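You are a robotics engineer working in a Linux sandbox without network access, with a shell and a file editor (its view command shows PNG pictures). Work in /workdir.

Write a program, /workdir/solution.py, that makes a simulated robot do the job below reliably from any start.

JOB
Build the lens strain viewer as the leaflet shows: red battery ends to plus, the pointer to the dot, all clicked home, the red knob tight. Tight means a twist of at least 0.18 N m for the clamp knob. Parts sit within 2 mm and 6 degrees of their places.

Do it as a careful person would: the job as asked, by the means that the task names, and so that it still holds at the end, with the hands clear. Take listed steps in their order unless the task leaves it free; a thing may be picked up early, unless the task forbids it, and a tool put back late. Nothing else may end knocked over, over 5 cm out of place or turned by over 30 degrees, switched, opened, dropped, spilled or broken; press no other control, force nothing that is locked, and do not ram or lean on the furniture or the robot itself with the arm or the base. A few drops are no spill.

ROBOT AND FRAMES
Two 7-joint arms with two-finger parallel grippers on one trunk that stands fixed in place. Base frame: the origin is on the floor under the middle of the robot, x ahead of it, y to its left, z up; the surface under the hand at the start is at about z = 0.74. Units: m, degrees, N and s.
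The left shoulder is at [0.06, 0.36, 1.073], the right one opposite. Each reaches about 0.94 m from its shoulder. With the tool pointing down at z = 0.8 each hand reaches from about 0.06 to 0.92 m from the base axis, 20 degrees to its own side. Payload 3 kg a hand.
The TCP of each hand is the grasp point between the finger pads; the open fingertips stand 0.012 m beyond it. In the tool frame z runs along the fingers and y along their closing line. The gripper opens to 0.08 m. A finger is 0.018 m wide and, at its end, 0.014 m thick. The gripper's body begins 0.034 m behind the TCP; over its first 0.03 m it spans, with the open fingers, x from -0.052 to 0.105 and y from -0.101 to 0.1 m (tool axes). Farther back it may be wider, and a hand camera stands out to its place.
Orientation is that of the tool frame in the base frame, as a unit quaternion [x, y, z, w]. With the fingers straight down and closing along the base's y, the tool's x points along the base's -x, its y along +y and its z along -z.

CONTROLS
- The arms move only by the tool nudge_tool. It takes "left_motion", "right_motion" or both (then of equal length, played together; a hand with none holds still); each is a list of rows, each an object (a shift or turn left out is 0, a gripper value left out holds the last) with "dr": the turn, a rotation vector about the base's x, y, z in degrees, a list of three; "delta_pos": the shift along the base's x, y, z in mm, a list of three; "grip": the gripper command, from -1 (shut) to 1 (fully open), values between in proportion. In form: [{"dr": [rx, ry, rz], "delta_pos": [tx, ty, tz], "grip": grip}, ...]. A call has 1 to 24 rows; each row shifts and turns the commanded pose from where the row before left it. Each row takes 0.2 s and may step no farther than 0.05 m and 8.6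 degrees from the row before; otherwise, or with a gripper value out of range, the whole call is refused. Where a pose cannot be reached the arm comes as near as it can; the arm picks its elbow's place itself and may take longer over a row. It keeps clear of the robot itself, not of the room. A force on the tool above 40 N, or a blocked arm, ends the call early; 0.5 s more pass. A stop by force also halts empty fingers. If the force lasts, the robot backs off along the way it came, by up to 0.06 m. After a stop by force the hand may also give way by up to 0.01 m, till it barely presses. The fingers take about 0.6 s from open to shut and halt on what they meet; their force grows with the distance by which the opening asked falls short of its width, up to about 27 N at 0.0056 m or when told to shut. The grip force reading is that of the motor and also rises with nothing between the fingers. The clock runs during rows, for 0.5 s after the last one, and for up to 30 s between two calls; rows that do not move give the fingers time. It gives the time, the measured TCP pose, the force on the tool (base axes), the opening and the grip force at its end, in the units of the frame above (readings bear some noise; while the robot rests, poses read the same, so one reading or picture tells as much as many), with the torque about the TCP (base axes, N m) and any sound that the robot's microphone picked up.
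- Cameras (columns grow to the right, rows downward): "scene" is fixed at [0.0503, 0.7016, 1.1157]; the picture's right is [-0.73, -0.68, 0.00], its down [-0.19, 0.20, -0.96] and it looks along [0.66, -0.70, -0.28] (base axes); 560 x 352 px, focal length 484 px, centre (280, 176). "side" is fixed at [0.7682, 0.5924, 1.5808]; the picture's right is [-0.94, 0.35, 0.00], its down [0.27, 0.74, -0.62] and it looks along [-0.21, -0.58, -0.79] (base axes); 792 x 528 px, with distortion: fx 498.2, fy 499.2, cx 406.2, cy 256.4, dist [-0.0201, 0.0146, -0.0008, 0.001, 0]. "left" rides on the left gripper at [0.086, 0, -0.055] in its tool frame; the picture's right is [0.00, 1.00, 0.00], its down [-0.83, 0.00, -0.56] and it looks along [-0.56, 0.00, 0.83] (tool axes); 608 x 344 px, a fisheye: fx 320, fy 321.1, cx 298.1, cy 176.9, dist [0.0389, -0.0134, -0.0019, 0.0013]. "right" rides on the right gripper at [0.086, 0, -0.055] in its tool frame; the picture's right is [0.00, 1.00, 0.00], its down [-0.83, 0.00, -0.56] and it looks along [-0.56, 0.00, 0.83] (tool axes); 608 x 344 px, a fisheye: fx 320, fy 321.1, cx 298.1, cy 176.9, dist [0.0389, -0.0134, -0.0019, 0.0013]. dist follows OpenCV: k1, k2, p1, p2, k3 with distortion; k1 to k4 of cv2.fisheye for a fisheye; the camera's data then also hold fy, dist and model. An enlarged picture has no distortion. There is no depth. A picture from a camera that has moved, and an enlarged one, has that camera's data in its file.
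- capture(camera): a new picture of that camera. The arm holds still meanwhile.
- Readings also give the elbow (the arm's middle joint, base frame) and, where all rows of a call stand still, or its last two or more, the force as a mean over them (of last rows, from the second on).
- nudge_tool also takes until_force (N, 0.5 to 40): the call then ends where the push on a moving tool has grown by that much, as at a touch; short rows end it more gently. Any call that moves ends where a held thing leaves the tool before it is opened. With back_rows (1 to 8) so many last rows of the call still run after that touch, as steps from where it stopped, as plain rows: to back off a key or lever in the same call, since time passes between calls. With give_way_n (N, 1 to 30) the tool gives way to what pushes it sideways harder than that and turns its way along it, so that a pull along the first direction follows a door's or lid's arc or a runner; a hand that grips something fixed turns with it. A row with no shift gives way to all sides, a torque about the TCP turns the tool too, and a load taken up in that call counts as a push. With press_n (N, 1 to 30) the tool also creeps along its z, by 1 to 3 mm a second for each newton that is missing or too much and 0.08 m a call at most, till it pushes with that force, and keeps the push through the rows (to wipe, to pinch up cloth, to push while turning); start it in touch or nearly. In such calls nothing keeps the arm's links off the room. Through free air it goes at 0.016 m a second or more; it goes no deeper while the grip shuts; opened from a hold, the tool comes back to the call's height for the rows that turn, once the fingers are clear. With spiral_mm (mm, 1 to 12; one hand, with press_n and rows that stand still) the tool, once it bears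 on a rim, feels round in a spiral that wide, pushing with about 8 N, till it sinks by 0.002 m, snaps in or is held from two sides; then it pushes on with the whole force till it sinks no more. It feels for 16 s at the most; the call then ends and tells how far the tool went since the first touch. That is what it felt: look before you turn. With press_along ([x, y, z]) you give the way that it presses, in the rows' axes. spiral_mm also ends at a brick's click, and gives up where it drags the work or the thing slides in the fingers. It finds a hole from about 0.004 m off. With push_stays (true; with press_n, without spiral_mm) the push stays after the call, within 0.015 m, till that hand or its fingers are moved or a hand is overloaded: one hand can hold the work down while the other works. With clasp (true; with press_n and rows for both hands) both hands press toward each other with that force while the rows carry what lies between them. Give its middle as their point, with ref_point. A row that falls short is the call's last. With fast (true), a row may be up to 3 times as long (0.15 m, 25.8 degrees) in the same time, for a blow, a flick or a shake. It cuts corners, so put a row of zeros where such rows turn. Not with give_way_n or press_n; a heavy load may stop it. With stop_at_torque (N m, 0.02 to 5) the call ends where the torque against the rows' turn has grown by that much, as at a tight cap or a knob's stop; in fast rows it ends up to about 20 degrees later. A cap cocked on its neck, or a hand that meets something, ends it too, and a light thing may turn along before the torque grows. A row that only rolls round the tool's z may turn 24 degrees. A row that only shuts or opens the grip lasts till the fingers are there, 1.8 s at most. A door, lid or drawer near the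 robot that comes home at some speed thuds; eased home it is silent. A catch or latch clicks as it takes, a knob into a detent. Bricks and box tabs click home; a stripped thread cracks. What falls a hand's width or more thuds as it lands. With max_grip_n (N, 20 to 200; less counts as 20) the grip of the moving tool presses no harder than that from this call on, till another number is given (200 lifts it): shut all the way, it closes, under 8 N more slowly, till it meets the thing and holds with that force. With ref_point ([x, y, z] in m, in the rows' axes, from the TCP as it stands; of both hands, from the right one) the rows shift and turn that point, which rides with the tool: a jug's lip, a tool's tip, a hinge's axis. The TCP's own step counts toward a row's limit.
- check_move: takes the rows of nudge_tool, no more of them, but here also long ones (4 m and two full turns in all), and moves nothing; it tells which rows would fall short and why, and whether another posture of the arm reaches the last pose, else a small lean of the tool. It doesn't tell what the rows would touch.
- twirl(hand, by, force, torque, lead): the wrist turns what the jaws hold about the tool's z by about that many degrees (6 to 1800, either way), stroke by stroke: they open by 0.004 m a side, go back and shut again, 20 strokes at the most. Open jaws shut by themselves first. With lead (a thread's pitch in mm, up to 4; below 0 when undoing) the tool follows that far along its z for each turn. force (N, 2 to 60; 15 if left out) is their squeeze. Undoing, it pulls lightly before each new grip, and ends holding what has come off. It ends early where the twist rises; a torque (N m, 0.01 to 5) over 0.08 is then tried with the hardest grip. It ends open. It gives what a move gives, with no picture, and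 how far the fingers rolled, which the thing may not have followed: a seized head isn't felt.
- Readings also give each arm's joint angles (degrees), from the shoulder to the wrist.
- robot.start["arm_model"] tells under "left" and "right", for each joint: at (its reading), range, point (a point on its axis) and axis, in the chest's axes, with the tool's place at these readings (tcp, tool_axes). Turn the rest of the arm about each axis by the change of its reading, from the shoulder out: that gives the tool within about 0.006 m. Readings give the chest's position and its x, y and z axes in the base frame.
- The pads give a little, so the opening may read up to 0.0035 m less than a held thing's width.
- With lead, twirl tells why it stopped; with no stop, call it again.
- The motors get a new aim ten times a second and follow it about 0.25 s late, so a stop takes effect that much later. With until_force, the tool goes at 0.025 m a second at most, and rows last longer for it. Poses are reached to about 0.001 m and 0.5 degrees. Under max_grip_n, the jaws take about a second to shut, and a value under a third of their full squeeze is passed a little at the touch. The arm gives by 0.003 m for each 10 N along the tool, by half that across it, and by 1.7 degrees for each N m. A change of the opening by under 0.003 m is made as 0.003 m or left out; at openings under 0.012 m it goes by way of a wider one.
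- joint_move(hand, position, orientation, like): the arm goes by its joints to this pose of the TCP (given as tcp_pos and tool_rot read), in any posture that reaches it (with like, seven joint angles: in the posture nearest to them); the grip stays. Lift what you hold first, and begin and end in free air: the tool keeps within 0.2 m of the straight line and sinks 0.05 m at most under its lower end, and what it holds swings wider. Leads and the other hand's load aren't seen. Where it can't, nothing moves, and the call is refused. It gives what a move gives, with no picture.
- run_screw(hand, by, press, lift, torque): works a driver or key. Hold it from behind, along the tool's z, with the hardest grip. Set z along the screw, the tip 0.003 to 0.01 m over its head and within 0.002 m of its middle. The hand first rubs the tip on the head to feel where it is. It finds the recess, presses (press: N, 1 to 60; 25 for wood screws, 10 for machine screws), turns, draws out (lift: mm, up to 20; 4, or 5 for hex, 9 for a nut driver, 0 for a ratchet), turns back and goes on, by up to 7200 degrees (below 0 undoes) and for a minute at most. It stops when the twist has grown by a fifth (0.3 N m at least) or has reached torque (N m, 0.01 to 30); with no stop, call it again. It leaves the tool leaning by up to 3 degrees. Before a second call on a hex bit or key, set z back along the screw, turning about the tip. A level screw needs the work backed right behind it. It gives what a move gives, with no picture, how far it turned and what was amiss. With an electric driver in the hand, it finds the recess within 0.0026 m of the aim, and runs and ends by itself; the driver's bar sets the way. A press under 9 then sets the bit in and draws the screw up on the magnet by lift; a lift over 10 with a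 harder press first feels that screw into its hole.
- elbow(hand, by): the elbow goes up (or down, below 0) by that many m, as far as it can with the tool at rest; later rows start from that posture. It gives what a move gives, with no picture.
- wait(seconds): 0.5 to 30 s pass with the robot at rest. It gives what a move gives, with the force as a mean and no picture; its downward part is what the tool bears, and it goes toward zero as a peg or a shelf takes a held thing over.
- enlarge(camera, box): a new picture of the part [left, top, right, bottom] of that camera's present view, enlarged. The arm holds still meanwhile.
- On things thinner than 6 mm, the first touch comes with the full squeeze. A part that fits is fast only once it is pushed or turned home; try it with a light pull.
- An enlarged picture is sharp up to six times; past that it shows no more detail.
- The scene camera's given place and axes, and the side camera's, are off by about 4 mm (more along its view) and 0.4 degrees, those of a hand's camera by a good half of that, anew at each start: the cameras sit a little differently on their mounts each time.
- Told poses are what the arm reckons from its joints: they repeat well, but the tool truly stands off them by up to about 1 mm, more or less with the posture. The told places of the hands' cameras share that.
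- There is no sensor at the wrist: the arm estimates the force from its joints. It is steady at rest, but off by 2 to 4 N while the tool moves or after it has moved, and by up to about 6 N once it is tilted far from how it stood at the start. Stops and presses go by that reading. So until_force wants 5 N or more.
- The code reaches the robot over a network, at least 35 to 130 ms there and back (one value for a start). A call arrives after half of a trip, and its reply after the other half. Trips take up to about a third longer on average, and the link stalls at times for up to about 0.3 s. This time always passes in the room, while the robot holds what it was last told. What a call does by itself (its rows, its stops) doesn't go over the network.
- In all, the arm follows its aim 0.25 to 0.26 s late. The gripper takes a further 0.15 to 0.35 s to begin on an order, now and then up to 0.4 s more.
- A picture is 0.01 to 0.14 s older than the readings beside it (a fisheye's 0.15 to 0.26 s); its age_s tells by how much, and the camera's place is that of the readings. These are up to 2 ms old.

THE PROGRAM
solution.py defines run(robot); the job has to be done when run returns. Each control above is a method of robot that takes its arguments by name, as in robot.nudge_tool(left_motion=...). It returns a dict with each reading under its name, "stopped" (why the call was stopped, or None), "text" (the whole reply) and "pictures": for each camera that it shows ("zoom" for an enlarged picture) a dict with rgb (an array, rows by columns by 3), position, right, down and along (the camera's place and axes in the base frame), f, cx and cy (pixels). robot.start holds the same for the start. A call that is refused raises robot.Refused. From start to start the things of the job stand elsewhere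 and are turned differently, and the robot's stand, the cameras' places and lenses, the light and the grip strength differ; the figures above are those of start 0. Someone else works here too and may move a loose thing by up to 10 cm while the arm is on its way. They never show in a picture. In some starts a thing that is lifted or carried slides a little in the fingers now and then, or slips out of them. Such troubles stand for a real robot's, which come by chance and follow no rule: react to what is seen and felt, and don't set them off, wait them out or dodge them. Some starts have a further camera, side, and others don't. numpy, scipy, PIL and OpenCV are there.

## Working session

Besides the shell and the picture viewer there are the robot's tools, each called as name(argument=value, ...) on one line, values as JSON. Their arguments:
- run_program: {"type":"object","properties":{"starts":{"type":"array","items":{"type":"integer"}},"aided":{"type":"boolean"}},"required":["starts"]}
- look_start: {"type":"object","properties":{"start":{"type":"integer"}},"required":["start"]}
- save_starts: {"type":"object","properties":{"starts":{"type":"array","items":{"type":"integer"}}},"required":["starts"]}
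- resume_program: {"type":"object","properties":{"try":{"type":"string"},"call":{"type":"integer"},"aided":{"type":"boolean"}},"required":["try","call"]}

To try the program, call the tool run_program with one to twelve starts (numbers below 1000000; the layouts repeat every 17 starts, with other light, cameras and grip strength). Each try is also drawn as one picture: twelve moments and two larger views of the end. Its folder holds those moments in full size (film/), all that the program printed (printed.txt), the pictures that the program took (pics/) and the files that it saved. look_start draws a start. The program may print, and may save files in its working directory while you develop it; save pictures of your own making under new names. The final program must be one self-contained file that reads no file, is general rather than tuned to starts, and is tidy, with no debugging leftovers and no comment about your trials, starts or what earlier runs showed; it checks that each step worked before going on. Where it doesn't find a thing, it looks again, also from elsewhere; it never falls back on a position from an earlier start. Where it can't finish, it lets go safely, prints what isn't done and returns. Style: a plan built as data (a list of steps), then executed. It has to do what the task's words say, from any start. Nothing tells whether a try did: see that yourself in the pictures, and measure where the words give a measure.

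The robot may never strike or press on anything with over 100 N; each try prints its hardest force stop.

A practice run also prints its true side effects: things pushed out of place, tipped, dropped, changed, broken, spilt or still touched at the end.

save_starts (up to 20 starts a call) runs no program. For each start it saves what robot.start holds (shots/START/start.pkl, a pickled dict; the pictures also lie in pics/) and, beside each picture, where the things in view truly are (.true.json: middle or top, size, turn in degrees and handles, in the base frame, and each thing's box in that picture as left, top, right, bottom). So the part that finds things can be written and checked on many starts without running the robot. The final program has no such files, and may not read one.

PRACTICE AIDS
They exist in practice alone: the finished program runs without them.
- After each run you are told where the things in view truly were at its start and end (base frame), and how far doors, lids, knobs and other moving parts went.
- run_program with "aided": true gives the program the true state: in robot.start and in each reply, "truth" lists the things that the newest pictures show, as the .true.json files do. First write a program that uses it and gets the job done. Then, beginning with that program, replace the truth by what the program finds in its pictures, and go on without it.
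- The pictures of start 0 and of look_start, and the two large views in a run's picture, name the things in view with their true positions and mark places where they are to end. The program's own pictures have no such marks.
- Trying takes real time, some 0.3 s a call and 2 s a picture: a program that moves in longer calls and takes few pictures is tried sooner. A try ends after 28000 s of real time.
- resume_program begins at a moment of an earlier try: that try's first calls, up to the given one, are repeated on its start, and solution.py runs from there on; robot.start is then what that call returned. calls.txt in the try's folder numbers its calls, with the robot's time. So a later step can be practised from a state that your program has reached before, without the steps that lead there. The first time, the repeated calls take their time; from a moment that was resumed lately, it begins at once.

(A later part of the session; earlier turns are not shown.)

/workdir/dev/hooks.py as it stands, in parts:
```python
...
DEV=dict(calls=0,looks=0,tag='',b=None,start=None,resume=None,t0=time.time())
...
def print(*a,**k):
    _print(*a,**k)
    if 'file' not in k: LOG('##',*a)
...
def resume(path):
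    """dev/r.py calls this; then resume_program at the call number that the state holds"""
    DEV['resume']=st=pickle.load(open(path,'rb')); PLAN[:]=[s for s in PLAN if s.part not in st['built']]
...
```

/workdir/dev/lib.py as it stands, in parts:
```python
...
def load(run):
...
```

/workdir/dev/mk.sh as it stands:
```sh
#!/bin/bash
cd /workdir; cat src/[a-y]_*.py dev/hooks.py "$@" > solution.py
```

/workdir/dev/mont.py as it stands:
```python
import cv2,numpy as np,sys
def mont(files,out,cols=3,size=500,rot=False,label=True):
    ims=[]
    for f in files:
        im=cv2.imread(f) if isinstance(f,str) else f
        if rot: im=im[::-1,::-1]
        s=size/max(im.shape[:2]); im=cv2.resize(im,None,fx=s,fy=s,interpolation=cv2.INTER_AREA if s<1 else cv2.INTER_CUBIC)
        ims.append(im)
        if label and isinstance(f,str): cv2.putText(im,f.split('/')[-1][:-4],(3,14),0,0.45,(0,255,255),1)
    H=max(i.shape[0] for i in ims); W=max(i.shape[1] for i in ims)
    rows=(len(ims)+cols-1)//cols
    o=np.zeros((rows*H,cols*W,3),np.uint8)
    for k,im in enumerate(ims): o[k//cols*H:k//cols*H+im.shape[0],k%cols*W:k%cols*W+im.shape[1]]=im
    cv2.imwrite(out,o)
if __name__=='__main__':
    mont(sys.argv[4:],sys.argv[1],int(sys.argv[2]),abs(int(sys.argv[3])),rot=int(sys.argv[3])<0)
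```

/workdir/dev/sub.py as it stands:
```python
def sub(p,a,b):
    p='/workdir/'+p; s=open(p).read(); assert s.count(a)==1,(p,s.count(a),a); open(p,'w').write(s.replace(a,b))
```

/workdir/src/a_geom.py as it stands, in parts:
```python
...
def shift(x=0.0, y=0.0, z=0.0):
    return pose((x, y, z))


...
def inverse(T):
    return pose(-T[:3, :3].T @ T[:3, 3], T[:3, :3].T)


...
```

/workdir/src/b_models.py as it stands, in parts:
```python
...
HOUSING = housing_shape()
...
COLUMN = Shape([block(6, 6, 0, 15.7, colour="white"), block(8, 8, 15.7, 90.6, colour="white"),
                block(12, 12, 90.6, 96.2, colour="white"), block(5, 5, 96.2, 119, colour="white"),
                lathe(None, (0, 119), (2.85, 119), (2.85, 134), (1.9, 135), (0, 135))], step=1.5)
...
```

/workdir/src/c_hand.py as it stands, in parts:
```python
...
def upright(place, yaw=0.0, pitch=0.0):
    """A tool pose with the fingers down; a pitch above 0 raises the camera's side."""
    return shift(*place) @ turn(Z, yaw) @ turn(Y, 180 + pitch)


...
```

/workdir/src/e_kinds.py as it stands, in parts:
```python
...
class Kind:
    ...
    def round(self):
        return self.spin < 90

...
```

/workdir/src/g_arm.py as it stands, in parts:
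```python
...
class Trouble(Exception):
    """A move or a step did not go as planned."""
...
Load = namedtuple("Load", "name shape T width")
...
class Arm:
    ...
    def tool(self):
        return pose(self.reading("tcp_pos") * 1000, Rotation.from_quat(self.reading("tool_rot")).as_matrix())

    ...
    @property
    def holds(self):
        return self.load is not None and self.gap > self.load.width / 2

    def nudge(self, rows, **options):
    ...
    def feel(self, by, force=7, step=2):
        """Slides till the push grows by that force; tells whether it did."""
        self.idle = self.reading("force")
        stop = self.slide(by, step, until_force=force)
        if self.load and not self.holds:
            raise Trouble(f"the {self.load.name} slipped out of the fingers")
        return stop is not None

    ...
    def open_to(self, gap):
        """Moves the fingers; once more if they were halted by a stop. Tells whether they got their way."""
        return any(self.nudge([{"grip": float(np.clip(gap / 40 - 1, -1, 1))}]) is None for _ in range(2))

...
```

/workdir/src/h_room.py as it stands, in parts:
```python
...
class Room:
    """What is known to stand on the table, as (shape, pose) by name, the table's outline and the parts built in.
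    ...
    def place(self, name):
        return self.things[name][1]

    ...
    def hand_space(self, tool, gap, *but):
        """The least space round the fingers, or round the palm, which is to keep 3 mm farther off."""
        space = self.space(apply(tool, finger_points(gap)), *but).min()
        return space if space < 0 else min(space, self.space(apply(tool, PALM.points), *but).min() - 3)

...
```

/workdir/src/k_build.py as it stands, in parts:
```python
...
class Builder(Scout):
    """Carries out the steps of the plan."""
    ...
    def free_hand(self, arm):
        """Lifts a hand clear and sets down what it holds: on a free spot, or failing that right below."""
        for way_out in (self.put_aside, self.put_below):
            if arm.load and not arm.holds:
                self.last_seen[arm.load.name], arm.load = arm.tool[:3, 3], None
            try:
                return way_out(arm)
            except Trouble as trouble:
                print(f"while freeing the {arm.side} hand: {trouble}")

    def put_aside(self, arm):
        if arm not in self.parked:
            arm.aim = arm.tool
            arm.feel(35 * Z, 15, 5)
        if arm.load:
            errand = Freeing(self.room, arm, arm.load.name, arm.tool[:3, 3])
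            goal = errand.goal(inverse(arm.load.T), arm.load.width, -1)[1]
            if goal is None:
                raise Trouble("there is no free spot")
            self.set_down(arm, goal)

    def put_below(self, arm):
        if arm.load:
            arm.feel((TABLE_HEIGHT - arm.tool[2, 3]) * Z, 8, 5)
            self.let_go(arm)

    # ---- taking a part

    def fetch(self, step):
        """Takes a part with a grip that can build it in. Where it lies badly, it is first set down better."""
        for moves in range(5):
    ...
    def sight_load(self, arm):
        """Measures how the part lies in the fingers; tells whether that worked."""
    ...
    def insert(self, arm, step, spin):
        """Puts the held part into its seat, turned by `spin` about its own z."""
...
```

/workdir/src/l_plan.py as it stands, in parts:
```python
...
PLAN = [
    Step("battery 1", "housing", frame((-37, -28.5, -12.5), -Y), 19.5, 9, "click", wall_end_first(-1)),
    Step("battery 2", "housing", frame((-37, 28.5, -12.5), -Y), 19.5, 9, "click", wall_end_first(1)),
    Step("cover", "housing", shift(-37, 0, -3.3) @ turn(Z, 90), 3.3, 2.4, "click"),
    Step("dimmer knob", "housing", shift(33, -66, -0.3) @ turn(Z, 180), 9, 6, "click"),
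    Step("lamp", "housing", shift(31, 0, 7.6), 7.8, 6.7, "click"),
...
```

```bash
cd /workdir; python - <<'E'
import json,glob,numpy as np
for f in sorted(glob.glob('/workdir/runs/049_start222/pics/*zoom.json'))[-58:-30]:
    j=json.load(open(f)); print(f.split('/')[-1][:3],np.round(np.array(j['position'])*1000).astype(int), round(j['f']),end=' | ')
E
echo; sed -n 470,520p runs/049_start222/calls.txt | tr '\n' ';'
```

```text
420 [574  10 922] 328 | 423 [574  11 874] 1159 | 424 [574  11 874] 370 | 428 [580  11 880] 372 | 431 [581  11 882] 1157 | 432 [581  11 882] 374 | 448 [581  15 897] 1244 | 453 [ 478 -228  912] 1021 | 456 [ 364 -362  912] 1021 | 460 [ 361 -332  842] 933 | 470 [604 -50 932] 346 | 473 [602 -51 892] 780 | 476 [600 -53 893] 800 | 477 [600 -53 894] 427 | 486 [599 -54 892] 864 | 489 [ 488 -474  906] 1002 | 492 [ 664 -443  906] 1004 | 497 [ 567 -510  823] 867 | 506 [597 -56 935] 357 | 510 [597 -55 887] 751 | 511 [597 -55 887] 372 | 517 [598 -56 897] 808 | 523 [ 547  250 1012] 720 | 526 [ 769  290 1012] 718 | 530 [668 291 961] 570 | 544 [ 688  311 1050] 508 | 547 [ 536   94 1016] 507 | 550 [ 688  101 1051] 508 | 
470 735.2 s nudge_tool;471 737.2 s nudge_tool;472 738.3 s nudge_tool;473 739.5 s nudge_tool;474 741.5 s nudge_tool;475 741.5 s enlarge;476 744.4 s joint_move;477 746.4 s joint_move;478 747.1 s nudge_tool;479 749.2 s joint_move;480 750.0 s nudge_tool;481 750.0 s enlarge;482 753.7 s joint_move;483 754.5 s nudge_tool;484 754.5 s enlarge;485 756.5 s nudge_tool;486 758.5 s joint_move;487 759.3 s nudge_tool;488 759.4 s enlarge;489 760.4 s nudge_tool;490 761.1 s nudge_tool;491 761.9 s nudge_tool;492 762.7 s nudge_tool;493 763.5 s nudge_tool;494 766.1 s nudge_tool;495 767.4 s nudge_tool;496 768.4 s nudge_tool;497 770.6 s nudge_tool;498 772.5 s nudge_tool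;499 773.9 s joint_move;500 774.7 s nudge_tool;501 774.8 s enlarge;502 778.8 s joint_move;503 779.6 s nudge_tool;504 779.6 s enlarge;505 781.4 s joint_move;506 782.2 s nudge_tool;507 782.2 s enlarge;508 800.6 s joint_move;509 801.4 s nudge_tool;510 801.5 s enlarge;511 805.2 s joint_move;512 806.0 s nudge_tool;513 806.0 s enlarge;514 809.7 s joint_move;515 810.4 s nudge_tool;516 810.5 s enlarge;517 814.9 s joint_move;518 815.7 s nudge_tool;519 815.8 s enlarge;520 819.5 s joint_move;
```

View /workdir/runs/049_start222/film.png

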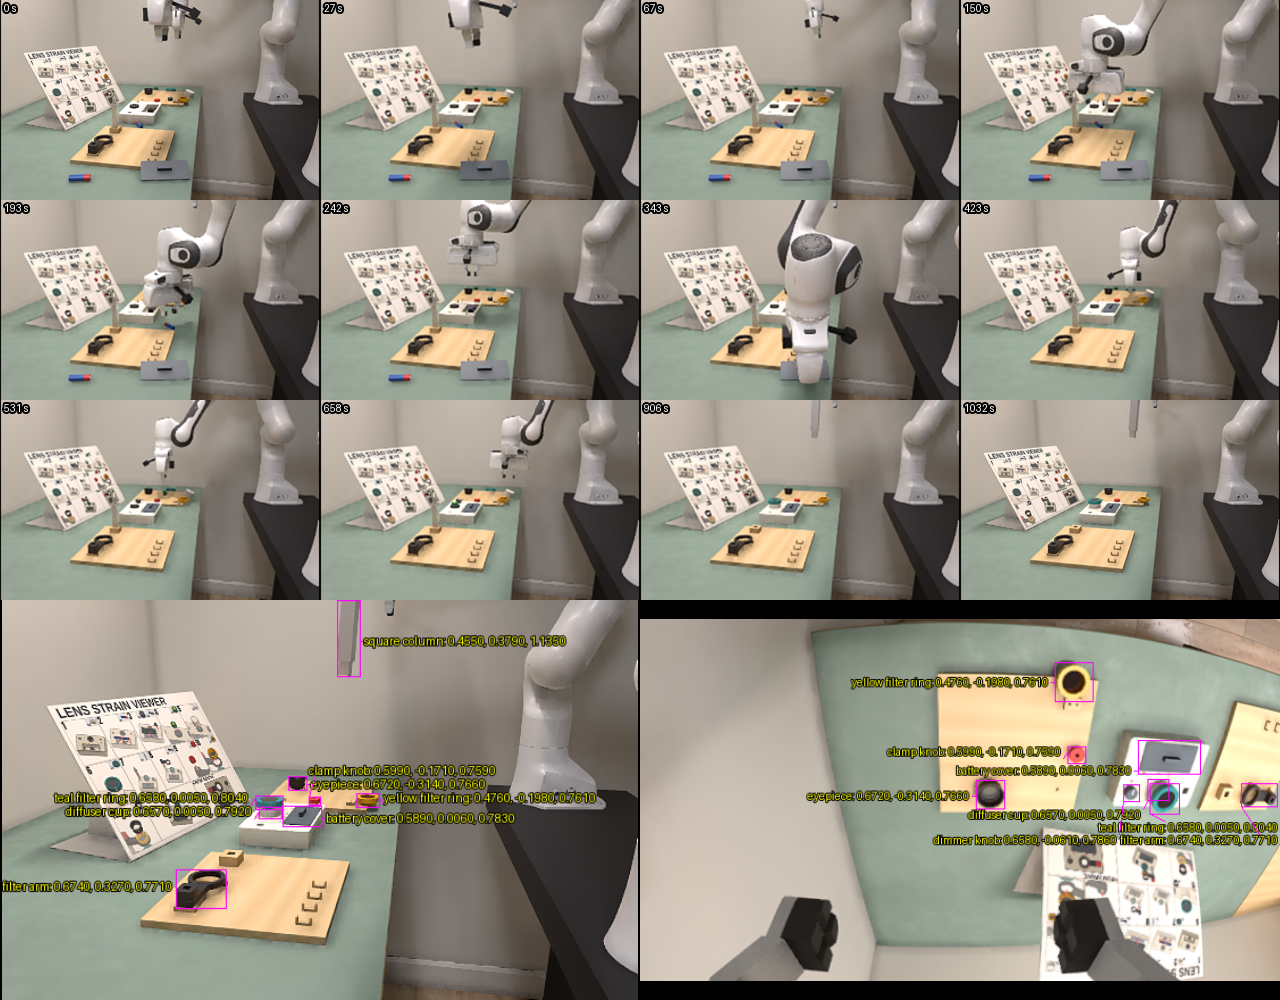

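```bash
cd /workdir && p=runs/049_start222/pics; ls $p | sed -n '/^53/p;/^54/p' | tr '\n' ' '; python dev/mont.py pics/m.png 4 380 $p/530_zoom.png $p/544_zoom.png $(ls $p/53[5-9]*left*.png $p/54[0-2]*left*.png 2>/dev/null | head -2)
```

```text
530_zoom.json 530_zoom.png 544_zoom.json 544_zoom.png 547_zoom.json 547_zoom.png 
```

View /workdir/pics/m.png

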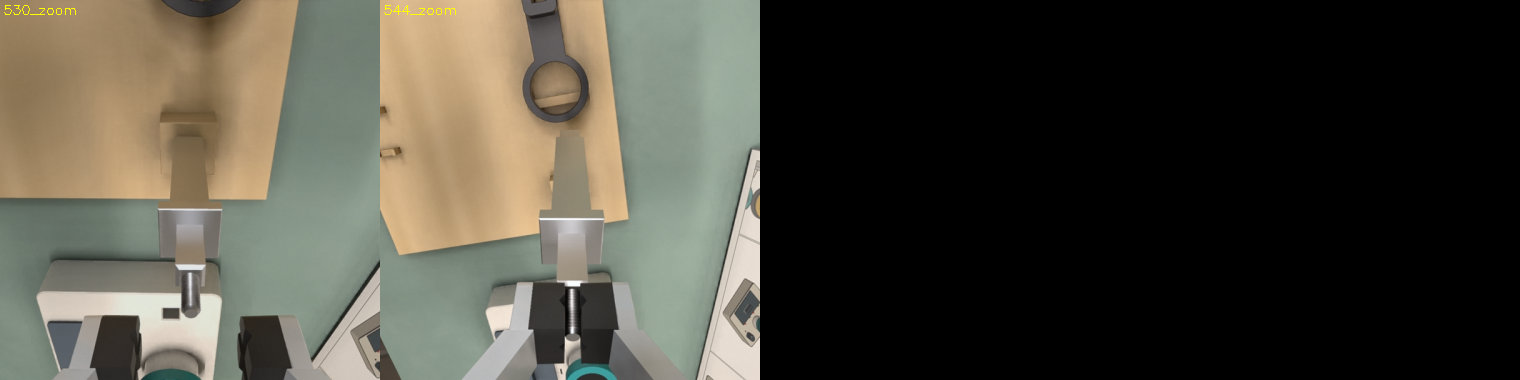

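```bash
cd /workdir && cat > solution.py <<'E'
import numpy as np
def run(robot):
    def show(tag,r): print(tag, r['left_finger_gap'], r['left_finger_force'], r['left_tcp_pos'], r['left_force'], r.get('stopped'))
    show('start',robot.start); print(robot.start['text'][:300])
    r=robot.nudge_tool(left_motion=[{'grip':-1}]); show('shut',r); print(r['clock'])
    r=robot.nudge_tool(left_motion=[{'delta_pos':[0,0,0]}]*3); show('rest',r)
    r=robot.nudge_tool(right_motion=[{'grip':-1}]); print('right empty', r['right_finger_gap'], r['right_finger_force'])
    r=robot.nudge_tool(right_motion=[{'delta_pos':[0,0,0]}]*3); print('right empty', r['right_finger_gap'], r['right_finger_force'])
E
```

```text
(no output)
```

resume_program(try="049_start222", call=497, aided=true)

```text
start 222: the program ran to its end; ended at 775 s after 4 calls; force stops 0; side effects: viewer column is still touched; picture: runs/050_start222/film.png
truly, at the start (base frame, m): diffuser cup middle [0.459, -0.328, 0.761], turned -111.0 degrees; teal filter ring middle [0.566, -0.407, 0.756], turned -48.0 degrees; filter arm middle [0.674, 0.327, 0.771], turned -90.0 degrees; yellow filter ring middle [0.476, -0.198, 0.761], turned 21.0 degrees; eyepiece middle [0.672, -0.314, 0.766], turned 33.0 degrees; battery middle [0.661, 0.478, 0.747], turned -167.0 degrees; battery middle [0.612, 0.119, 0.747], turned -52.0 degrees; battery cover middle [0.468, 0.42, 0.757], turned -167.0 degrees; lamp module middle [0.663, -0.472, 0.751], turned -85.0 degrees; square column middle [0.669, 0.205, 0.821], turned -90.0 degrees; clamp knob middle [0.599, -0.171, 0.759], turned -160.0 degrees; dimmer knob middle [0.542, -0.212, 0.76], turned 66.0 degrees; right strain viewer parts board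 middle [0.599, -0.275, 0.75], turned -90.0 degrees; left strain viewer parts board middle [0.599, 0.285, 0.755], turned -90.0 degrees; viewer housing middle [0.629, 0.005, 0.764], turned -90.0 degrees
truly, at the end (base frame, m): diffuser cup middle [0.657, 0.005, 0.792], turned -69.0 degrees; teal filter ring middle [0.658, 0.005, 0.804], turned -96.0 degrees; filter arm middle [0.674, 0.327, 0.771], turned -90.0 degrees; yellow filter ring middle [0.476, -0.198, 0.761], turned 21.0 degrees; eyepiece middle [0.672, -0.314, 0.766], turned 33.0 degrees; battery middle [0.589, 0.034, 0.766], turned -91.0 degrees; battery middle [0.589, -0.023, 0.767], turned -90.0 degrees; battery cover middle [0.589, 0.006, 0.783], turned 90.0 degrees; lamp module middle [0.658, 0.005, 0.79], turned -91.0 degrees; square column middle [0.669, 0.205, 0.826], turned -90.0 degrees; clamp knob middle [0.599, -0.171, 0.759], turned -160.0 degrees; dimmer knob middle [0.658, -0.061, 0.786], turned -91.0 degrees; left strain viewer parts board middle [0.599, 0.285, 0.755], turned -90.0 degrees; viewer housing middle [0.626, 0.005, 0.764], turned -91.0 degrees; strain viewer leaflet middle [0.902, -0.014, 0.873], turned -102.0 degrees
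start 0.0048 32.8 [0.6687, 0.2063, 0.8916] [0.4, -0.9, 0.0] None
clock: 770.6
left_tcp_pos: [0.6687, 0.2063, 0.8916]
left_tool_rot: [0.71, 0.705, 0.001, -0.002]
left_force: [0.4, -0.9, 0.0]
left_moment: [0.09, 0.09, -0.29]
left_finger_gap: 0.0048
left_finger_force: 32.8
left_joint angles: [14.0, 26.5, 0.2, 109.7, -0.4, 43.9, -75.9]
left_elbow: [0.269, 0.308, 1.31
shut 0.0048 32.8 [0.6687, 0.2062, 0.8914] [0.4, -1.0, 0.2] None
771.3
rest 0.0048 33.4 [0.6687, 0.2062, 0.8914] [0.4, -0.9, 0.2] None
right empty 0.0 25.3
right empty 0.0 25.3
```

```bash
cd /workdir && python - <<'E'
import sys; sys.path.insert(0,'dev')
from sub import sub
sub('src/g_arm.py','''    def holds(self):
        return self.load is not None and self.gap > self.load.width / 2
''','''    def slipped(self):
        """Whether the fingers have closed much further since they took their part."""
        return self.load is not None and self.gap < 0.6 * self.load.width
''')
sub('src/g_arm.py','''        if self.load and not self.holds:
            raise Trouble(f"the {self.load.name} slipped out of the fingers")
''','''        if self.slipped:
            raise Trouble(f"the {self.load.name} slipped from its grip")
''')
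sub('src/k_build.py','''            if arm.load and not arm.holds:
                self.last_seen[arm.load.name], arm.load = arm.tool[:3, 3], None
            try:
                return way_out(arm)
            except Trouble as trouble:
                print(f"while freeing the {arm.side} hand: {trouble}")
''','''            try:
                if arm.load:
                    self.check_load(arm)
                return way_out(arm)
            except Trouble as trouble:
                print(f"while freeing the {arm.side} hand: {trouble}")

    def check_load(self, arm):
        """Finds out whether a part is gone from the fingers, or has slid past the pads to where it is thinner."""
        arm.open_to(0)
        if arm.gap < 1:
            self.last_seen[arm.load.name], arm.load = arm.tool[:3, 3], None
        elif arm.slipped:
            arm.load = arm.load._replace(T=shift(z=22) @ arm.load.T, width=arm.gap + 0.7)
            self.sight_load(arm)
''')
E
grep -n "holds" src/*.py | grep -v "view.holds\|def holds\|what it holds\|holds the poses"; dev/mk.sh && python -c "import solution"
```

```text
(no output)
```

run_program(starts=[222], aided=true)

```text
start 222: the program ran to its end; ended at 1134 s after 651 calls; force stops 0; side effects: none; picture: runs/051_start222/film.png
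truly, at the start (base frame, m): diffuser cup middle [0.459, -0.328, 0.761], turned -111.0 degrees; teal filter ring middle [0.566, -0.407, 0.756], turned -48.0 degrees; filter arm middle [0.674, 0.327, 0.771], turned -90.0 degrees; yellow filter ring middle [0.476, -0.198, 0.761], turned 21.0 degrees; eyepiece middle [0.672, -0.314, 0.766], turned 33.0 degrees; battery middle [0.661, 0.478, 0.747], turned -167.0 degrees; battery middle [0.612, 0.119, 0.747], turned -52.0 degrees; battery cover middle [0.468, 0.42, 0.757], turned -167.0 degrees; lamp module middle [0.663, -0.472, 0.751], turned -85.0 degrees; square column middle [0.669, 0.205, 0.821], turned -90.0 degrees; clamp knob middle [0.599, -0.171, 0.759], turned -160.0 degrees; dimmer knob middle [0.542, -0.212, 0.76], turned 66.0 degrees; right strain viewer parts board middle [0.599, -0.275, 0.75], turned -90.0 degrees; left strain viewer parts board middle [0.599, 0.285, 0.755], turned -90.0 degrees; viewer housing middle [0.629, 0.005, 0.764], turned -90.0 degrees
truly, at the end (base frame, m): diffuser cup middle [0.66, 0.005, 0.792], turned -67.0 degrees; teal filter ring middle [0.66, 0.004, 0.804], turned -96.0 degrees; filter arm middle [0.659, 0.033, 0.87], turned -90.0 degrees; yellow filter ring middle [0.659, 0.005, 0.87], turned 22.0 degrees; eyepiece middle [0.659, 0.006, 0.886], turned 39.0 degrees; battery middle [0.591, -0.023, 0.766], turned -90.0 degrees; battery middle [0.591, 0.034, 0.766], turned -90.0 degrees; battery cover middle [0.591, 0.005, 0.783], turned 90.0 degrees; lamp module middle [0.659, 0.005, 0.79], turned -90.0 degrees; square column middle [0.659, 0.073, 0.829], turned 0.0 degrees; clamp knob middle [0.659, 0.073, 0.89], turned -170.0 degrees; dimmer knob middle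 [0.661, -0.061, 0.786], turned -90.0 degrees
battery 1: built in
battery 2: built in
cover: built in
dimmer knob: built in
lamp: built in
diffuser cup: built in
teal ring: built in
column: built in
filter arm: built in
clamp knob: built in
yellow ring: built in
eyepiece: built in
```

```bash
cd /workdir && cat > dev/r.py <<'E'
resume('/workdir/runs/051_start222/state_column.pkl'); st=DEV['resume']; st['calls']=497
st['arms']={s:(m,c,None) for s,(m,c,a) in st['arms'].items()}; st['parked']=['right']
_build=Builder.build
def build(self,step):
    if step.part=='column':
        arm=self.arms[0]; T=self.room.things.pop('column')[1]
        arm.load=Load('column',COLUMN,inverse(shift(z=-25)@arm.tool)@T,10.0)
        self.free_hand(arm)
    return _build(self,step)
Builder.build=build
PLAN[:]=PLAN[:2]
E
dev/mk.sh dev/r.py
```

```text
(no output)
```

resume_program(try="049_start222", call=497, aided=true)

```text
start 222: the program ran to its end; ended at 901 s after 94 calls; force stops 0; side effects: none; picture: runs/052_start222/film.png
truly, at the start (base frame, m): diffuser cup middle [0.459, -0.328, 0.761], turned -111.0 degrees; teal filter ring middle [0.566, -0.407, 0.756], turned -48.0 degrees; filter arm middle [0.674, 0.327, 0.771], turned -90.0 degrees; yellow filter ring middle [0.476, -0.198, 0.761], turned 21.0 degrees; eyepiece middle [0.672, -0.314, 0.766], turned 33.0 degrees; battery middle [0.661, 0.478, 0.747], turned -167.0 degrees; battery middle [0.612, 0.119, 0.747], turned -52.0 degrees; battery cover middle [0.468, 0.42, 0.757], turned -167.0 degrees; lamp module middle [0.663, -0.472, 0.751], turned -85.0 degrees; square column middle [0.669, 0.205, 0.821], turned -90.0 degrees; clamp knob middle [0.599, -0.171, 0.759], turned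 -160.0 degrees; dimmer knob middle [0.542, -0.212, 0.76], turned 66.0 degrees; right strain viewer parts board middle [0.599, -0.275, 0.75], turned -90.0 degrees; left strain viewer parts board middle [0.599, 0.285, 0.755], turned -90.0 degrees; viewer housing middle [0.629, 0.005, 0.764], turned -90.0 degrees
truly, at the end (base frame, m): diffuser cup middle [0.657, 0.005, 0.792], turned -69.0 degrees; teal filter ring middle [0.658, 0.005, 0.804], turned -96.0 degrees; filter arm middle [0.657, 0.032, 0.869], turned -91.0 degrees; yellow filter ring middle [0.476, -0.198, 0.761], turned 21.0 degrees; eyepiece middle [0.672, -0.314, 0.766], turned 33.0 degrees; battery cover middle [0.589, 0.006, 0.783], turned 90.0 degrees; square column middle [0.658, 0.073, 0.829], turned -1.0 degrees; clamp knob middle [0.599, -0.171, 0.759], turned -160.0 degrees; dimmer knob middle [0.658, -0.061, 0.786], turned -91.0 degrees
column: built in
filter arm: built in
```

```bash
cd /workdir && cut -c1-200 runs/052*/log.txt | head -50
```

```text
[499 771]     fit sight_load #0 0.86 [-0.4 -1.3  1.8  0.4  0.   0.3]
[505 785]     fit sight_load #1 0.80 [-0.2  0.8 -0.  -0.4 -0.3 -0.5]
[511 797] ===== column real 31
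[517 805]   inspect column #2,3 1s at [640. 490. 807.] tilt 0 yaw 42 | err [-0.1  0.4 -0.2] true tilt 0 yaw -49
[517 805]   choose Building left 0s price 2 play 18 tilt 0>0 goal [660.  73. 762.] tilt 0
[522 812]     fit pick #4 0.89 [ 0.2  0.   0.3 -0.3 -0.3  0. ]
[522 812]     fit pick #4,2,3 0.82 [ 0.1  0.   0.  -0.  -0.  -0.2]
[530 822]   picked gap 10.1/10.0
[534 826]     fit fit_housing #5 0.97 [-2.4  1.3 -0.   0.  -0.   0.1]
[537 830]     fit sight_load #6 0.88 [-0.4  0.   0.4  0.  -0.5  0. ]
[538 830]     fit sight_support #7 0.95 [ 0.1 -0.1  0.   0.  -0.   0. ]
[543 840]   lower True height 1.4 off [ 0.5 -0.1] [0.5 0.5 2.7]
[548 846]     ! nudge_tool ['heard: snap']
[549 848]   push True steps 5 moved [-0.7  0.  -1.2] max [-3.3 -2.6 15.1]
[553 852]     fit sits #8 0.92 [-0.2 -0.1 -0.5  0.1  0.6 -0. ]
[553 852]   confirmed at [658.  74. 829.] tilt 0 yaw -1 | err [-0.   0.9  0.2] true tilt 0 yaw -1
[553 852] ## column: built in
[553 852] ===== filter arm real 89
[561 862]   inspect filter arm #9,10 1s at [674. 328. 770.] tilt 1 yaw -90 | err [-0.3  0.9 -0.8] true tilt 0 yaw -90
[561 862]   choose Building left 0s price 3 play 18 tilt 1>0 goal [658.  74. 858.] tilt 0
[565 866]     fit pick #11 0.83 [ 0.1 -0.6 -0.8 -0.1 -0.2  0. ]
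[565 866]     fit pick #11,9,10 0.83 [ 0.  -0.  -0.1  0.1 -0.1  0. ]
[569 873]   picked gap 24.6/25.2
[573 877]     fit fit_housing #12 0.92 [ 0.1  0.5 -0.   0.  -0.   0. ]
[576 880]     fit sight_load #13 0.81 [-0.3 -0.8 -0.3  0.  -0.1 -0.2]
[577 880]     fit sight_support #14 0.81 [-0.  -0.5 -0.  -0.   0.   0.2]
[584 892]   lower True height -0.0 off [-0.6 -0.2] [ 0.2 -4.4  3.6]
[584 892]   push True steps -1 moved [0. 0. 0.] max [ 0.2 -4.4  3.6]
[588 897]     fit sits #15 0.74 [-0.3 -1.  -2.1  1.8  0.  -0.3]
[588 897]   confirmed at [658.  33. 870.] tilt 0 yaw -90 | err [0.8 0.7 0.7] true tilt 2 yaw -91
[588 897] ## filter arm: built in
```

```bash
cd /workdir; cat src/[a-y]_*.py > solution.py; python - <<'E'
from solution import *
np.set_printoptions(precision=1,suppress=True,linewidth=200)
room=Room(); room.things['housing']=(HOUSING,shift(629,5,778))
seat=room.place('housing')@PLAN[0].seat
c=seat[:3,3]
for pitch in (0,-12,12,24):
    row=[]
    for d in range(0,15,1):
        tool=upright(c+np.array([0,-d,0]),-90,pitch)@shift(z=-7.5)
        row.append(room.hand_space(tool,12))
    print(pitch,np.array(row))
import json
for n in ('108','111','115','137','301'):
    j=json.load(open('runs/048_start212/pics/%s_zoom.json'%n)); print(n,np.array(j['position'])*1000,j['along'])
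E
```

```text
0 [2.4 2.4 2.4 2.4 2.4 2.4 2.4 2.4 2.4 2.4 2.4 2.4 2.4 2.4 2. ]
-12 [2.2 2.2 2.2 2.2 2.2 2.2 2.2 2.2 2.2 2.2 2.2 2.2 2.2 2.2 2.2]
12 [ 2.2  2.2  2.2  2.2  2.2  2.2  2.2  2.2  2.2  2.2  2.2  1.8  1.   0.2 -0.6]
24 [ 1.2  1.2  1.2  1.2  1.2  1.2  1.2  1.2  1.   0.6 -0.2 -1.  -1.6 -2.4 -3. ]
108 [590.5  62.  860. ] [0.0014, -0.5643, -0.8256]
111 [591.2  55.5 865.6] [0.0011, -0.549, -0.8358]
115 [590.4  49.9 860.8] [0.0025, -0.5578, -0.83]
137 [590.9  49.9 833.2] [0.0022, -0.569, -0.8224]
301 [ 587.9 -110.8  861.2] [0.005, 0.5601, -0.8284]
```

```bash
cd /workdir && cat src/[a-y]_*.py > solution.py && awk 'length>120' solution.py; python -c "import solution; print('ok')"; cp solution.py dev/old/solution_053.py
```

```text
ok
```

run_program(starts=[224,225,226,227,228,229])

```text
start 224: the program ran to its end; ended at 1456 s after 846 calls; force stops 1, the hardest at 40 N; side effects: none; picture: runs/053_start224/film.png
truly, at the start (base frame, m): diffuser cup middle [0.503, -0.243, 0.766], turned 7.0 degrees; teal filter ring middle [0.527, -0.356, 0.756], turned 130.0 degrees; filter arm middle [0.556, 0.378, 0.771], turned -88.0 degrees; yellow filter ring middle [0.44, -0.348, 0.761], turned -22.0 degrees; eyepiece middle [0.462, -0.138, 0.766], turned 30.0 degrees; battery middle [0.681, 0.227, 0.747], turned -77.0 degrees; battery middle [0.543, 0.159, 0.747], turned 164.0 degrees; battery cover middle [0.45, 0.398, 0.761], turned 63.0 degrees; lamp module middle [0.575, -0.049, 0.751], turned 64.0 degrees; square column middle [0.556, 0.256, 0.821], turned -88.0 degrees; clamp knob middle [0.366, -0.291, 0.753], turned 108.0 degrees; dimmer knob middle [0.555, -0.188, 0.76], turned 24.0 degrees; left strain viewer parts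 board middle [0.482, 0.333, 0.755], turned -88.0 degrees; strain viewer leaflet middle [0.83, 0.136, 0.873], turned -76.0 degrees; right strain viewer parts board middle [0.499, -0.225, 0.75], turned -90.0 degrees; viewer housing middle [0.529, 0.055, 0.764], turned -90.0 degrees
truly, at the end (base frame, m): diffuser cup middle [0.56, 0.055, 0.792], turned 2.0 degrees; teal filter ring middle [0.56, 0.055, 0.804], turned 83.0 degrees; filter arm middle [0.559, 0.082, 0.87], turned -90.0 degrees; yellow filter ring middle [0.559, 0.055, 0.87], turned -22.0 degrees; eyepiece middle [0.558, 0.054, 0.886], turned 22.0 degrees; battery middle [0.492, 0.025, 0.766], turned -90.0 degrees; battery middle [0.491, 0.083, 0.766], turned -90.0 degrees; battery cover middle [0.491, 0.054, 0.783], turned 90.0 degrees; lamp module middle [0.559, 0.054, 0.79], turned -90.0 degrees; square column middle [0.559, 0.122, 0.829], turned -90.0 degrees; clamp knob middle [0.559, 0.122, 0.89], turned 65.0 degrees; dimmer knob middle [0.562, -0.011, 0.786], turned -91.0 degrees
battery 1: built in
battery 2: the left arm was stopped: stopped in row 20 (left hand): the held thing left the tool; the commanded pose is now the measured one
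battery 2: built in
cover: built in
dimmer knob: built in
lamp: built in
diffuser cup: built in
teal ring: built in
column: built in
filter arm: built in
clamp knob: built in
yellow ring: built in
eyepiece: it is no longer where it was
eyepiece: built in

start 225: the program ran to its end; ended at 1034 s after 619 calls; force stops 0; side effects: none; picture: runs/053_start225/film.png
truly, at the start (base frame, m): diffuser cup middle [0.491, -0.305, 0.766], turned 104.0 degrees; teal filter ring middle [0.474, -0.387, 0.757], turned 112.0 degrees; filter arm middle [0.626, 0.254, 0.771], turned -86.0 degrees; yellow filter ring middle [0.472, -0.21, 0.756], turned 108.0 degrees; eyepiece middle [0.649, -0.453, 0.766], turned 77.0 degrees; battery middle [0.518, 0.325, 0.759], turned -168.0 degrees; battery middle [0.516, 0.271, 0.759], turned -151.0 degrees; battery cover middle [0.513, 0.11, 0.761], turned -156.0 degrees; lamp module middle [0.61, -0.381, 0.763], turned 51.0 degrees; square column middle [0.63, 0.132, 0.821], turned -86.0 degrees; clamp knob middle [0.705, -0.256, 0.759], turned 59.0 degrees; dimmer knob middle [0.705, -0.186, 0.752], turned -3.0 degrees; right strain viewer parts board middle [0.605, -0.333, 0.75], turned -91.0 degrees; left strain viewer parts board middle [0.554, 0.207, 0.755], turned -86.0 degrees; viewer housing middle [0.629, -0.045, 0.764], turned -90.0 degrees; strain viewer leaflet middle [0.884, -0.092, 0.873], turned -88.0 degrees
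truly, at the end (base frame, m): diffuser cup middle [0.66, -0.044, 0.792], turned 106.0 degrees; teal filter ring middle [0.66, -0.044, 0.804], turned 160.0 degrees; filter arm middle [0.66, -0.017, 0.87], turned -90.0 degrees; yellow filter ring middle [0.66, -0.044, 0.87], turned 2.0 degrees; eyepiece middle [0.66, -0.044, 0.886], turned 78.0 degrees; battery middle [0.591, -0.016, 0.767], turned -90.0 degrees; battery middle [0.592, -0.073, 0.766], turned -90.0 degrees; battery cover middle [0.591, -0.045, 0.783], turned 91.0 degrees; lamp module middle [0.659, -0.045, 0.79], turned 90.0 degrees; square column middle [0.659, 0.023, 0.829], turned 0.0 degrees; clamp knob middle [0.659, 0.023, 0.89], turned 66.0 degrees; dimmer knob middle [0.662, -0.111, 0.786], turned -90.0 degrees
battery 1: built in
battery 2: built in
cover: built in
dimmer knob: built in
lamp: built in
diffuser cup: built in
teal ring: built in
column: built in
filter arm: built in
clamp knob: built in
yellow ring: built in
eyepiece: built in

start 226: the program ran to its end; ended at 1014 s after 595 calls; force stops 0; side effects: none; picture: runs/053_start226/film.png
truly, at the start (base frame, m): diffuser cup middle [0.638, -0.34, 0.766], turned 43.0 degrees; teal filter ring middle [0.482, -0.317, 0.758], turned 75.0 degrees; filter arm middle [0.602, 0.416, 0.771], turned -85.0 degrees; yellow filter ring middle [0.67, -0.214, 0.761], turned -155.0 degrees; eyepiece middle [0.535, -0.22, 0.766], turned 80.0 degrees; battery middle [0.509, 0.149, 0.747], turned 37.0 degrees; battery middle [0.362, 0.402, 0.747], turned -139.0 degrees; battery cover middle [0.529, 0.314, 0.761], turned -91.0 degrees; lamp module middle [0.527, -0.11, 0.763], turned -58.0 degrees; square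 column middle [0.608, 0.294, 0.821], turned -85.0 degrees; clamp knob middle [0.462, -0.155, 0.759], turned 92.0 degrees; dimmer knob middle [0.433, -0.112, 0.752], turned 83.0 degrees; left strain viewer parts board middle [0.531, 0.368, 0.755], turned -85.0 degrees; viewer housing middle [0.579, 0.055, 0.764], turned -90.0 degrees; right strain viewer parts board middle [0.568, -0.219, 0.75], turned -96.0 degrees; strain viewer leaflet middle [0.836, -0.067, 0.873], turned -95.0 degrees
truly, at the end (base frame, m): diffuser cup middle [0.609, 0.055, 0.792], turned 41.0 degrees; teal filter ring middle [0.609, 0.056, 0.804], turned 76.0 degrees; filter arm middle [0.609, 0.083, 0.87], turned -90.0 degrees; yellow filter ring middle [0.609, 0.056, 0.87], turned -147.0 degrees; eyepiece middle [0.609, 0.056, 0.886], turned 81.0 degrees; battery middle [0.541, 0.085, 0.767], turned -90.0 degrees; battery middle [0.541, 0.027, 0.766], turned -90.0 degrees; battery cover middle [0.541, 0.056, 0.783], turned -90.0 degrees; lamp module middle [0.609, 0.055, 0.79], turned -90.0 degrees; square column middle [0.609, 0.124, 0.829], turned 0.0 degrees; clamp knob middle [0.609, 0.124, 0.89], turned 83.0 degrees; dimmer knob middle [0.611, -0.01, 0.786], turned -91.0 degrees
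battery 1: built in
battery 2: built in
cover: built in
dimmer knob: built in
lamp: built in
diffuser cup: built in
teal ring: built in
column: built in
filter arm: built in
clamp knob: built in
yellow ring: built in
eyepiece: built in

start 227: the program ran to its end; ended at 1289 s after 774 calls; force stops 0; side effects: none; picture: runs/053_start227/film.png
truly, at the start (base frame, m): diffuser cup middle [0.524, -0.209, 0.766], turned -120.0 degrees; teal filter ring middle [0.491, -0.329, 0.758], turned 85.0 degrees; filter arm middle [0.657, 0.412, 0.771], turned -83.0 degrees; yellow filter ring middle [0.713, -0.174, 0.757], turned -49.0 degrees; eyepiece middle [0.6, -0.32, 0.766], turned -87.0 degrees; battery middle [0.54, 0.376, 0.759], turned 134.0 degrees; battery middle [0.79, 0.368, 0.747], turned -48.0 degrees; battery cover middle [0.514, 0.236, 0.761], turned 172.0 degrees; lamp module middle [0.514, -0.122, 0.762], turned -93.0 degrees; square column middle [0.666, 0.29, 0.821], turned -83.0 degrees; clamp knob middle [0.64, -0.256, 0.759], turned -125.0 degrees; dimmer knob middle [0.59, -0.084, 0.752], turned -3.0 degrees; left strain viewer parts board middle [0.588, 0.361, 0.755], turned -83.0 degrees; right strain viewer parts board middle [0.575, -0.226, 0.75], turned -93.0 degrees; viewer housing middle [0.629, 0.055, 0.764], turned -90.0 degrees; strain viewer leaflet middle [0.919, 0.011, 0.873], turned -97.0 degrees
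truly, at the end (base frame, m): diffuser cup middle [0.66, 0.05, 0.792], turned -119.0 degrees; teal filter ring middle [0.661, 0.05, 0.804], turned 83.0 degrees; filter arm middle [0.661, 0.077, 0.87], turned -92.0 degrees; yellow filter ring middle [0.66, 0.05, 0.87], turned 0.0 degrees; eyepiece middle [0.66, 0.05, 0.886], turned -88.0 degrees; battery middle [0.591, 0.023, 0.766], turned -92.0 degrees; battery middle [0.593, 0.081, 0.767], turned -92.0 degrees; battery cover middle [0.592, 0.052, 0.783], turned 88.0 degrees; lamp module middle [0.66, 0.05, 0.79], turned 88.0 degrees; square column middle [0.662, 0.117, 0.829], turned -2.0 degrees; clamp knob middle [0.662, 0.117, 0.89], turned -126.0 degrees; dimmer knob middle [0.659, -0.017, 0.786], turned -92.0 degrees
battery 1: built in
battery 2: built in
cover: built in
dimmer knob: built in
lamp: the housing did not stay in its place
lamp: built in
diffuser cup: built in
teal ring: built in
column: built in
filter arm: built in
clamp knob: built in
yellow ring: built in
eyepiece: built in

start 228: the program ran to its end; ended at 1061 s after 621 calls; force stops 0; side effects: none; picture: runs/053_start228/film.png
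truly, at the start (base frame, m): diffuser cup middle [0.493, -0.413, 0.761], turned -90.0 degrees; teal filter ring middle [0.581, -0.393, 0.758], turned 117.0 degrees; filter arm middle [0.615, 0.323, 0.771], turned -95.0 degrees; yellow filter ring middle [0.567, -0.309, 0.761], turned 123.0 degrees; eyepiece middle [0.662, -0.388, 0.766], turned 97.0 degrees; battery middle [0.442, 0.171, 0.759], turned 34.0 degrees; battery middle [0.69, 0.249, 0.747], turned -98.0 degrees; battery cover middle [0.52, 0.297, 0.761], turned 110.0 degrees; lamp module middle [0.41, -0.154, 0.751], turned 137.0 degrees; square column middle [0.6, 0.202, 0.821], turned -95.0 degrees; clamp knob middle [0.528, -0.215, 0.759], turned -147.0 degrees; dimmer knob middle [0.677, -0.258, 0.76], turned 134.0 degrees; right strain viewer parts board middle [0.571, -0.269, 0.75], turned -88.0 degrees; left strain viewer parts board middle [0.537, 0.287, 0.755], turned -95.0 degrees; viewer housing middle [0.579, 0.005, 0.764], turned -90.0 degrees
truly, at the end (base frame, m): diffuser cup middle [0.61, 0.005, 0.792], turned -137.0 degrees; teal filter ring middle [0.61, 0.005, 0.804], turned 111.0 degrees; filter arm middle [0.609, 0.032, 0.87], turned -90.0 degrees; yellow filter ring middle [0.609, 0.005, 0.87], turned 123.0 degrees; eyepiece middle [0.609, 0.006, 0.886], turned 97.0 degrees; battery middle [0.541, -0.024, 0.766], turned -91.0 degrees; battery middle [0.541, 0.034, 0.767], turned -90.0 degrees; battery cover middle [0.541, 0.005, 0.783], turned 90.0 degrees; lamp module middle [0.609, 0.005, 0.79], turned -90.0 degrees; square column middle [0.609, 0.073, 0.829], turned 180.0 degrees; clamp knob middle [0.609, 0.073, 0.89], turned -137.0 degrees; dimmer knob middle [0.611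, -0.061, 0.786], turned -90.0 degrees
battery 1: built in
battery 2: built in
cover: built in
dimmer knob: built in
lamp: built in
diffuser cup: built in
teal ring: built in
column: built in
filter arm: built in
clamp knob: built in
yellow ring: built in
eyepiece: built in

start 229: the program ran to its end; ended at 1375 s after 898 calls; force stops 0; side effects: none; picture: runs/053_start229/film.png
truly, at the start (base frame, m): diffuser cup middle [0.5, -0.227, 0.766], turned -151.0 degrees; teal filter ring middle [0.678, -0.386, 0.758], turned 148.0 degrees; filter arm middle [0.653, 0.304, 0.771], turned -90.0 degrees; yellow filter ring middle [0.496, -0.341, 0.761], turned 0.0 degrees; eyepiece middle [0.594, -0.37, 0.766], turned 168.0 degrees; battery middle [0.517, 0.164, 0.759], turned -41.0 degrees; battery middle [0.596, 0.18, 0.759], turned -66.0 degrees; battery cover middle [0.563, 0.311, 0.761], turned -90.0 degrees; lamp module middle [0.772, -0.209, 0.751], turned -159.0 degrees; square column middle [0.649, 0.182, 0.821], turned -90.0 degrees; clamp knob middle [0.602, -0.265, 0.759], turned -118.0 degrees; dimmer knob middle [0.668, -0.253, 0.76], turned -24.0 degrees; right strain viewer parts board middle [0.595, -0.279, 0.75], turned -93.0 degrees; left strain viewer parts board middle [0.579, 0.261, 0.755], turned -90.0 degrees; viewer housing middle [0.629, 0.005, 0.764], turned -90.0 degrees; strain viewer leaflet middle [0.91, -0.06, 0.873], turned -100.0 degrees
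truly, at the end (base frame, m): diffuser cup middle [0.66, 0.009, 0.792], turned -153.0 degrees; teal filter ring middle [0.66, 0.009, 0.804], turned 145.0 degrees; filter arm middle [0.66, 0.036, 0.87], turned -91.0 degrees; yellow filter ring middle [0.66, 0.009, 0.87], turned -10.0 degrees; eyepiece middle [0.659, 0.01, 0.886], turned 167.0 degrees; battery middle [0.592, 0.039, 0.767], turned -91.0 degrees; battery middle [0.591, -0.019, 0.766], turned -91.0 degrees; battery cover middle [0.591, 0.01, 0.783], turned 89.0 degrees; lamp module middle [0.659, 0.009, 0.79], turned -91.0 degrees; square column middle [0.661, 0.077, 0.829], turned -91.0 degrees; clamp knob middle [0.661, 0.077, 0.89], turned -133.0 degrees; dimmer knob middle [0.66, -0.057, 0.786], turned -91.0 degrees
battery 1: built in
battery 2: it does not go into its seat
battery 2: built in
cover: the left arm was stopped: stopped in row 4 (left hand): the held thing left the tool; the commanded pose is now the measured one
cover: the left arm was stopped: stopped (left hand): the held thing left the tool; the commanded pose is now the measured one
cover: built in
dimmer knob: built in
lamp: built in
diffuser cup: built in
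teal ring: built in
column: built in
filter arm: built in
clamp knob: built in
yellow ring: built in
eyepiece: built in
```

```bash
cd /workdir; cat > dev/lp.py <<'E'
"""list pictures of a clean run: python dev/lp.py RUN first last"""
import json,glob,sys,numpy as np
for f in sorted(glob.glob('/workdir/runs/%s/pics/*zoom.json'%sys.argv[1]),key=lambda f:int(f.split('/')[-1].split('_')[0])):
    n=int(f.split('/')[-1].split('_')[0])
    if int(sys.argv[2])<=n<=int(sys.argv[3]):
        j=json.load(open(f)); print(n,*np.round(np.array(j['position'])*1000).astype(int),'f%d'%j['f'],end=' | ')
print()
E
python dev/lp.py 053_start227 270 520; echo; python dev/lp.py 053_start229 120 420
```

```text
270 419 -150 863 f1274 | 276 488 -50 898 f1542 | 292 561 -369 785 f1231 | 303 648 -231 900 f1276 | 306 582 -384 872 f1275 | 310 627 -317 862 f1515 | 321 598 -71 917 f332 | 324 598 -71 869 f1230 | 325 598 -71 869 f385 | 343 598 -71 879 f1267 | 347 376 -174 843 f1260 | 354 542 -278 821 f1262 | 358 475 -121 903 f1530 | 366 593 -2 923 f337 | 370 592 -2 875 f1195 | 371 592 -2 875 f381 | 380 594 -1 874 f375 | 383 591 -1 875 f1200 | 384 591 -1 875 f384 | 407 592 -2 862 f1201 | 409 591 -2 872 f378 | 412 610 15 900 f1199 | 413 610 15 900 f399 | 424 622 2 891 f376 | 433 583 -87 857 f1263 | 436 741 -86 857 f1261 | 439 769 49 1051 f512 | 442 529 -62 1017 f511 | 446 575 200 1016 f510 | 453 704 141 884 f1269 | 458 842 126 905 f1270 | 464 812 119 894 f1582 | 478 610 179 789 f1263 | 489 590 146 891 f1269 | 492 523 301 865 f1269 | 499 515 186 897 f1507 | 513 447 353 785 f1208 | 

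130 592 62 908 f294 | 133 592 62 861 f849 | 134 592 62 861 f405 | 168 590 62 862 f928 | 171 535 263 907 f1072 | 175 596 98 906 f1073 | 180 454 221 862 f1054 | 191 592 120 908 f377 | 194 592 120 859 f849 | 195 592 120 859 f405 | 221 592 119 859 f404 | 224 591 120 862 f850 | 225 591 120 862 f407 | 245 592 120 861 f406 | 248 593 120 863 f851 | 249 593 120 863 f411 | 266 592 120 862 f407 | 269 592 121 865 f852 | 270 592 121 865 f411 | 297 593 121 861 f404 | 303 424 88 837 f851 | 314 404 94 896 f1075 | 317 577 63 896 f1075 | 322 421 90 850 f1062 | 336 593 124 908 f377 | 339 593 124 860 f849 | 340 593 124 860 f406 | 367 594 124 865 f951 | 371 541 437 947 f752 | 374 683 267 947 f751 | 378 563 398 865 f510 | 393 582 417 1050 f517 | 396 430 199 1016 f517 | 399 582 205 1050 f517 | 402 541 185 947 f753 | 406 466 394 947 f752 | 410 566 224 865 f507 | 
```

```bash
cd /workdir && p=runs/053_start227/pics; q=runs/053_start229/pics; python dev/mont.py pics/m.png 5 310 $p/347_zoom.png $p/354_zoom.png $p/358_zoom.png $p/370_zoom.png $p/383_zoom.png $p/407_zoom.png $p/409_zoom.png $p/412_zoom.png $p/413_zoom.png $p/424_zoom.png $q/180_zoom.png $q/194_zoom.png $q/195_zoom.png $q/221_zoom.png $q/224_zoom.png $q/248_zoom.png $q/269_zoom.png $q/297_zoom.png $q/339_zoom.png $q/367_zoom.png
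```

```text
(no output)
```

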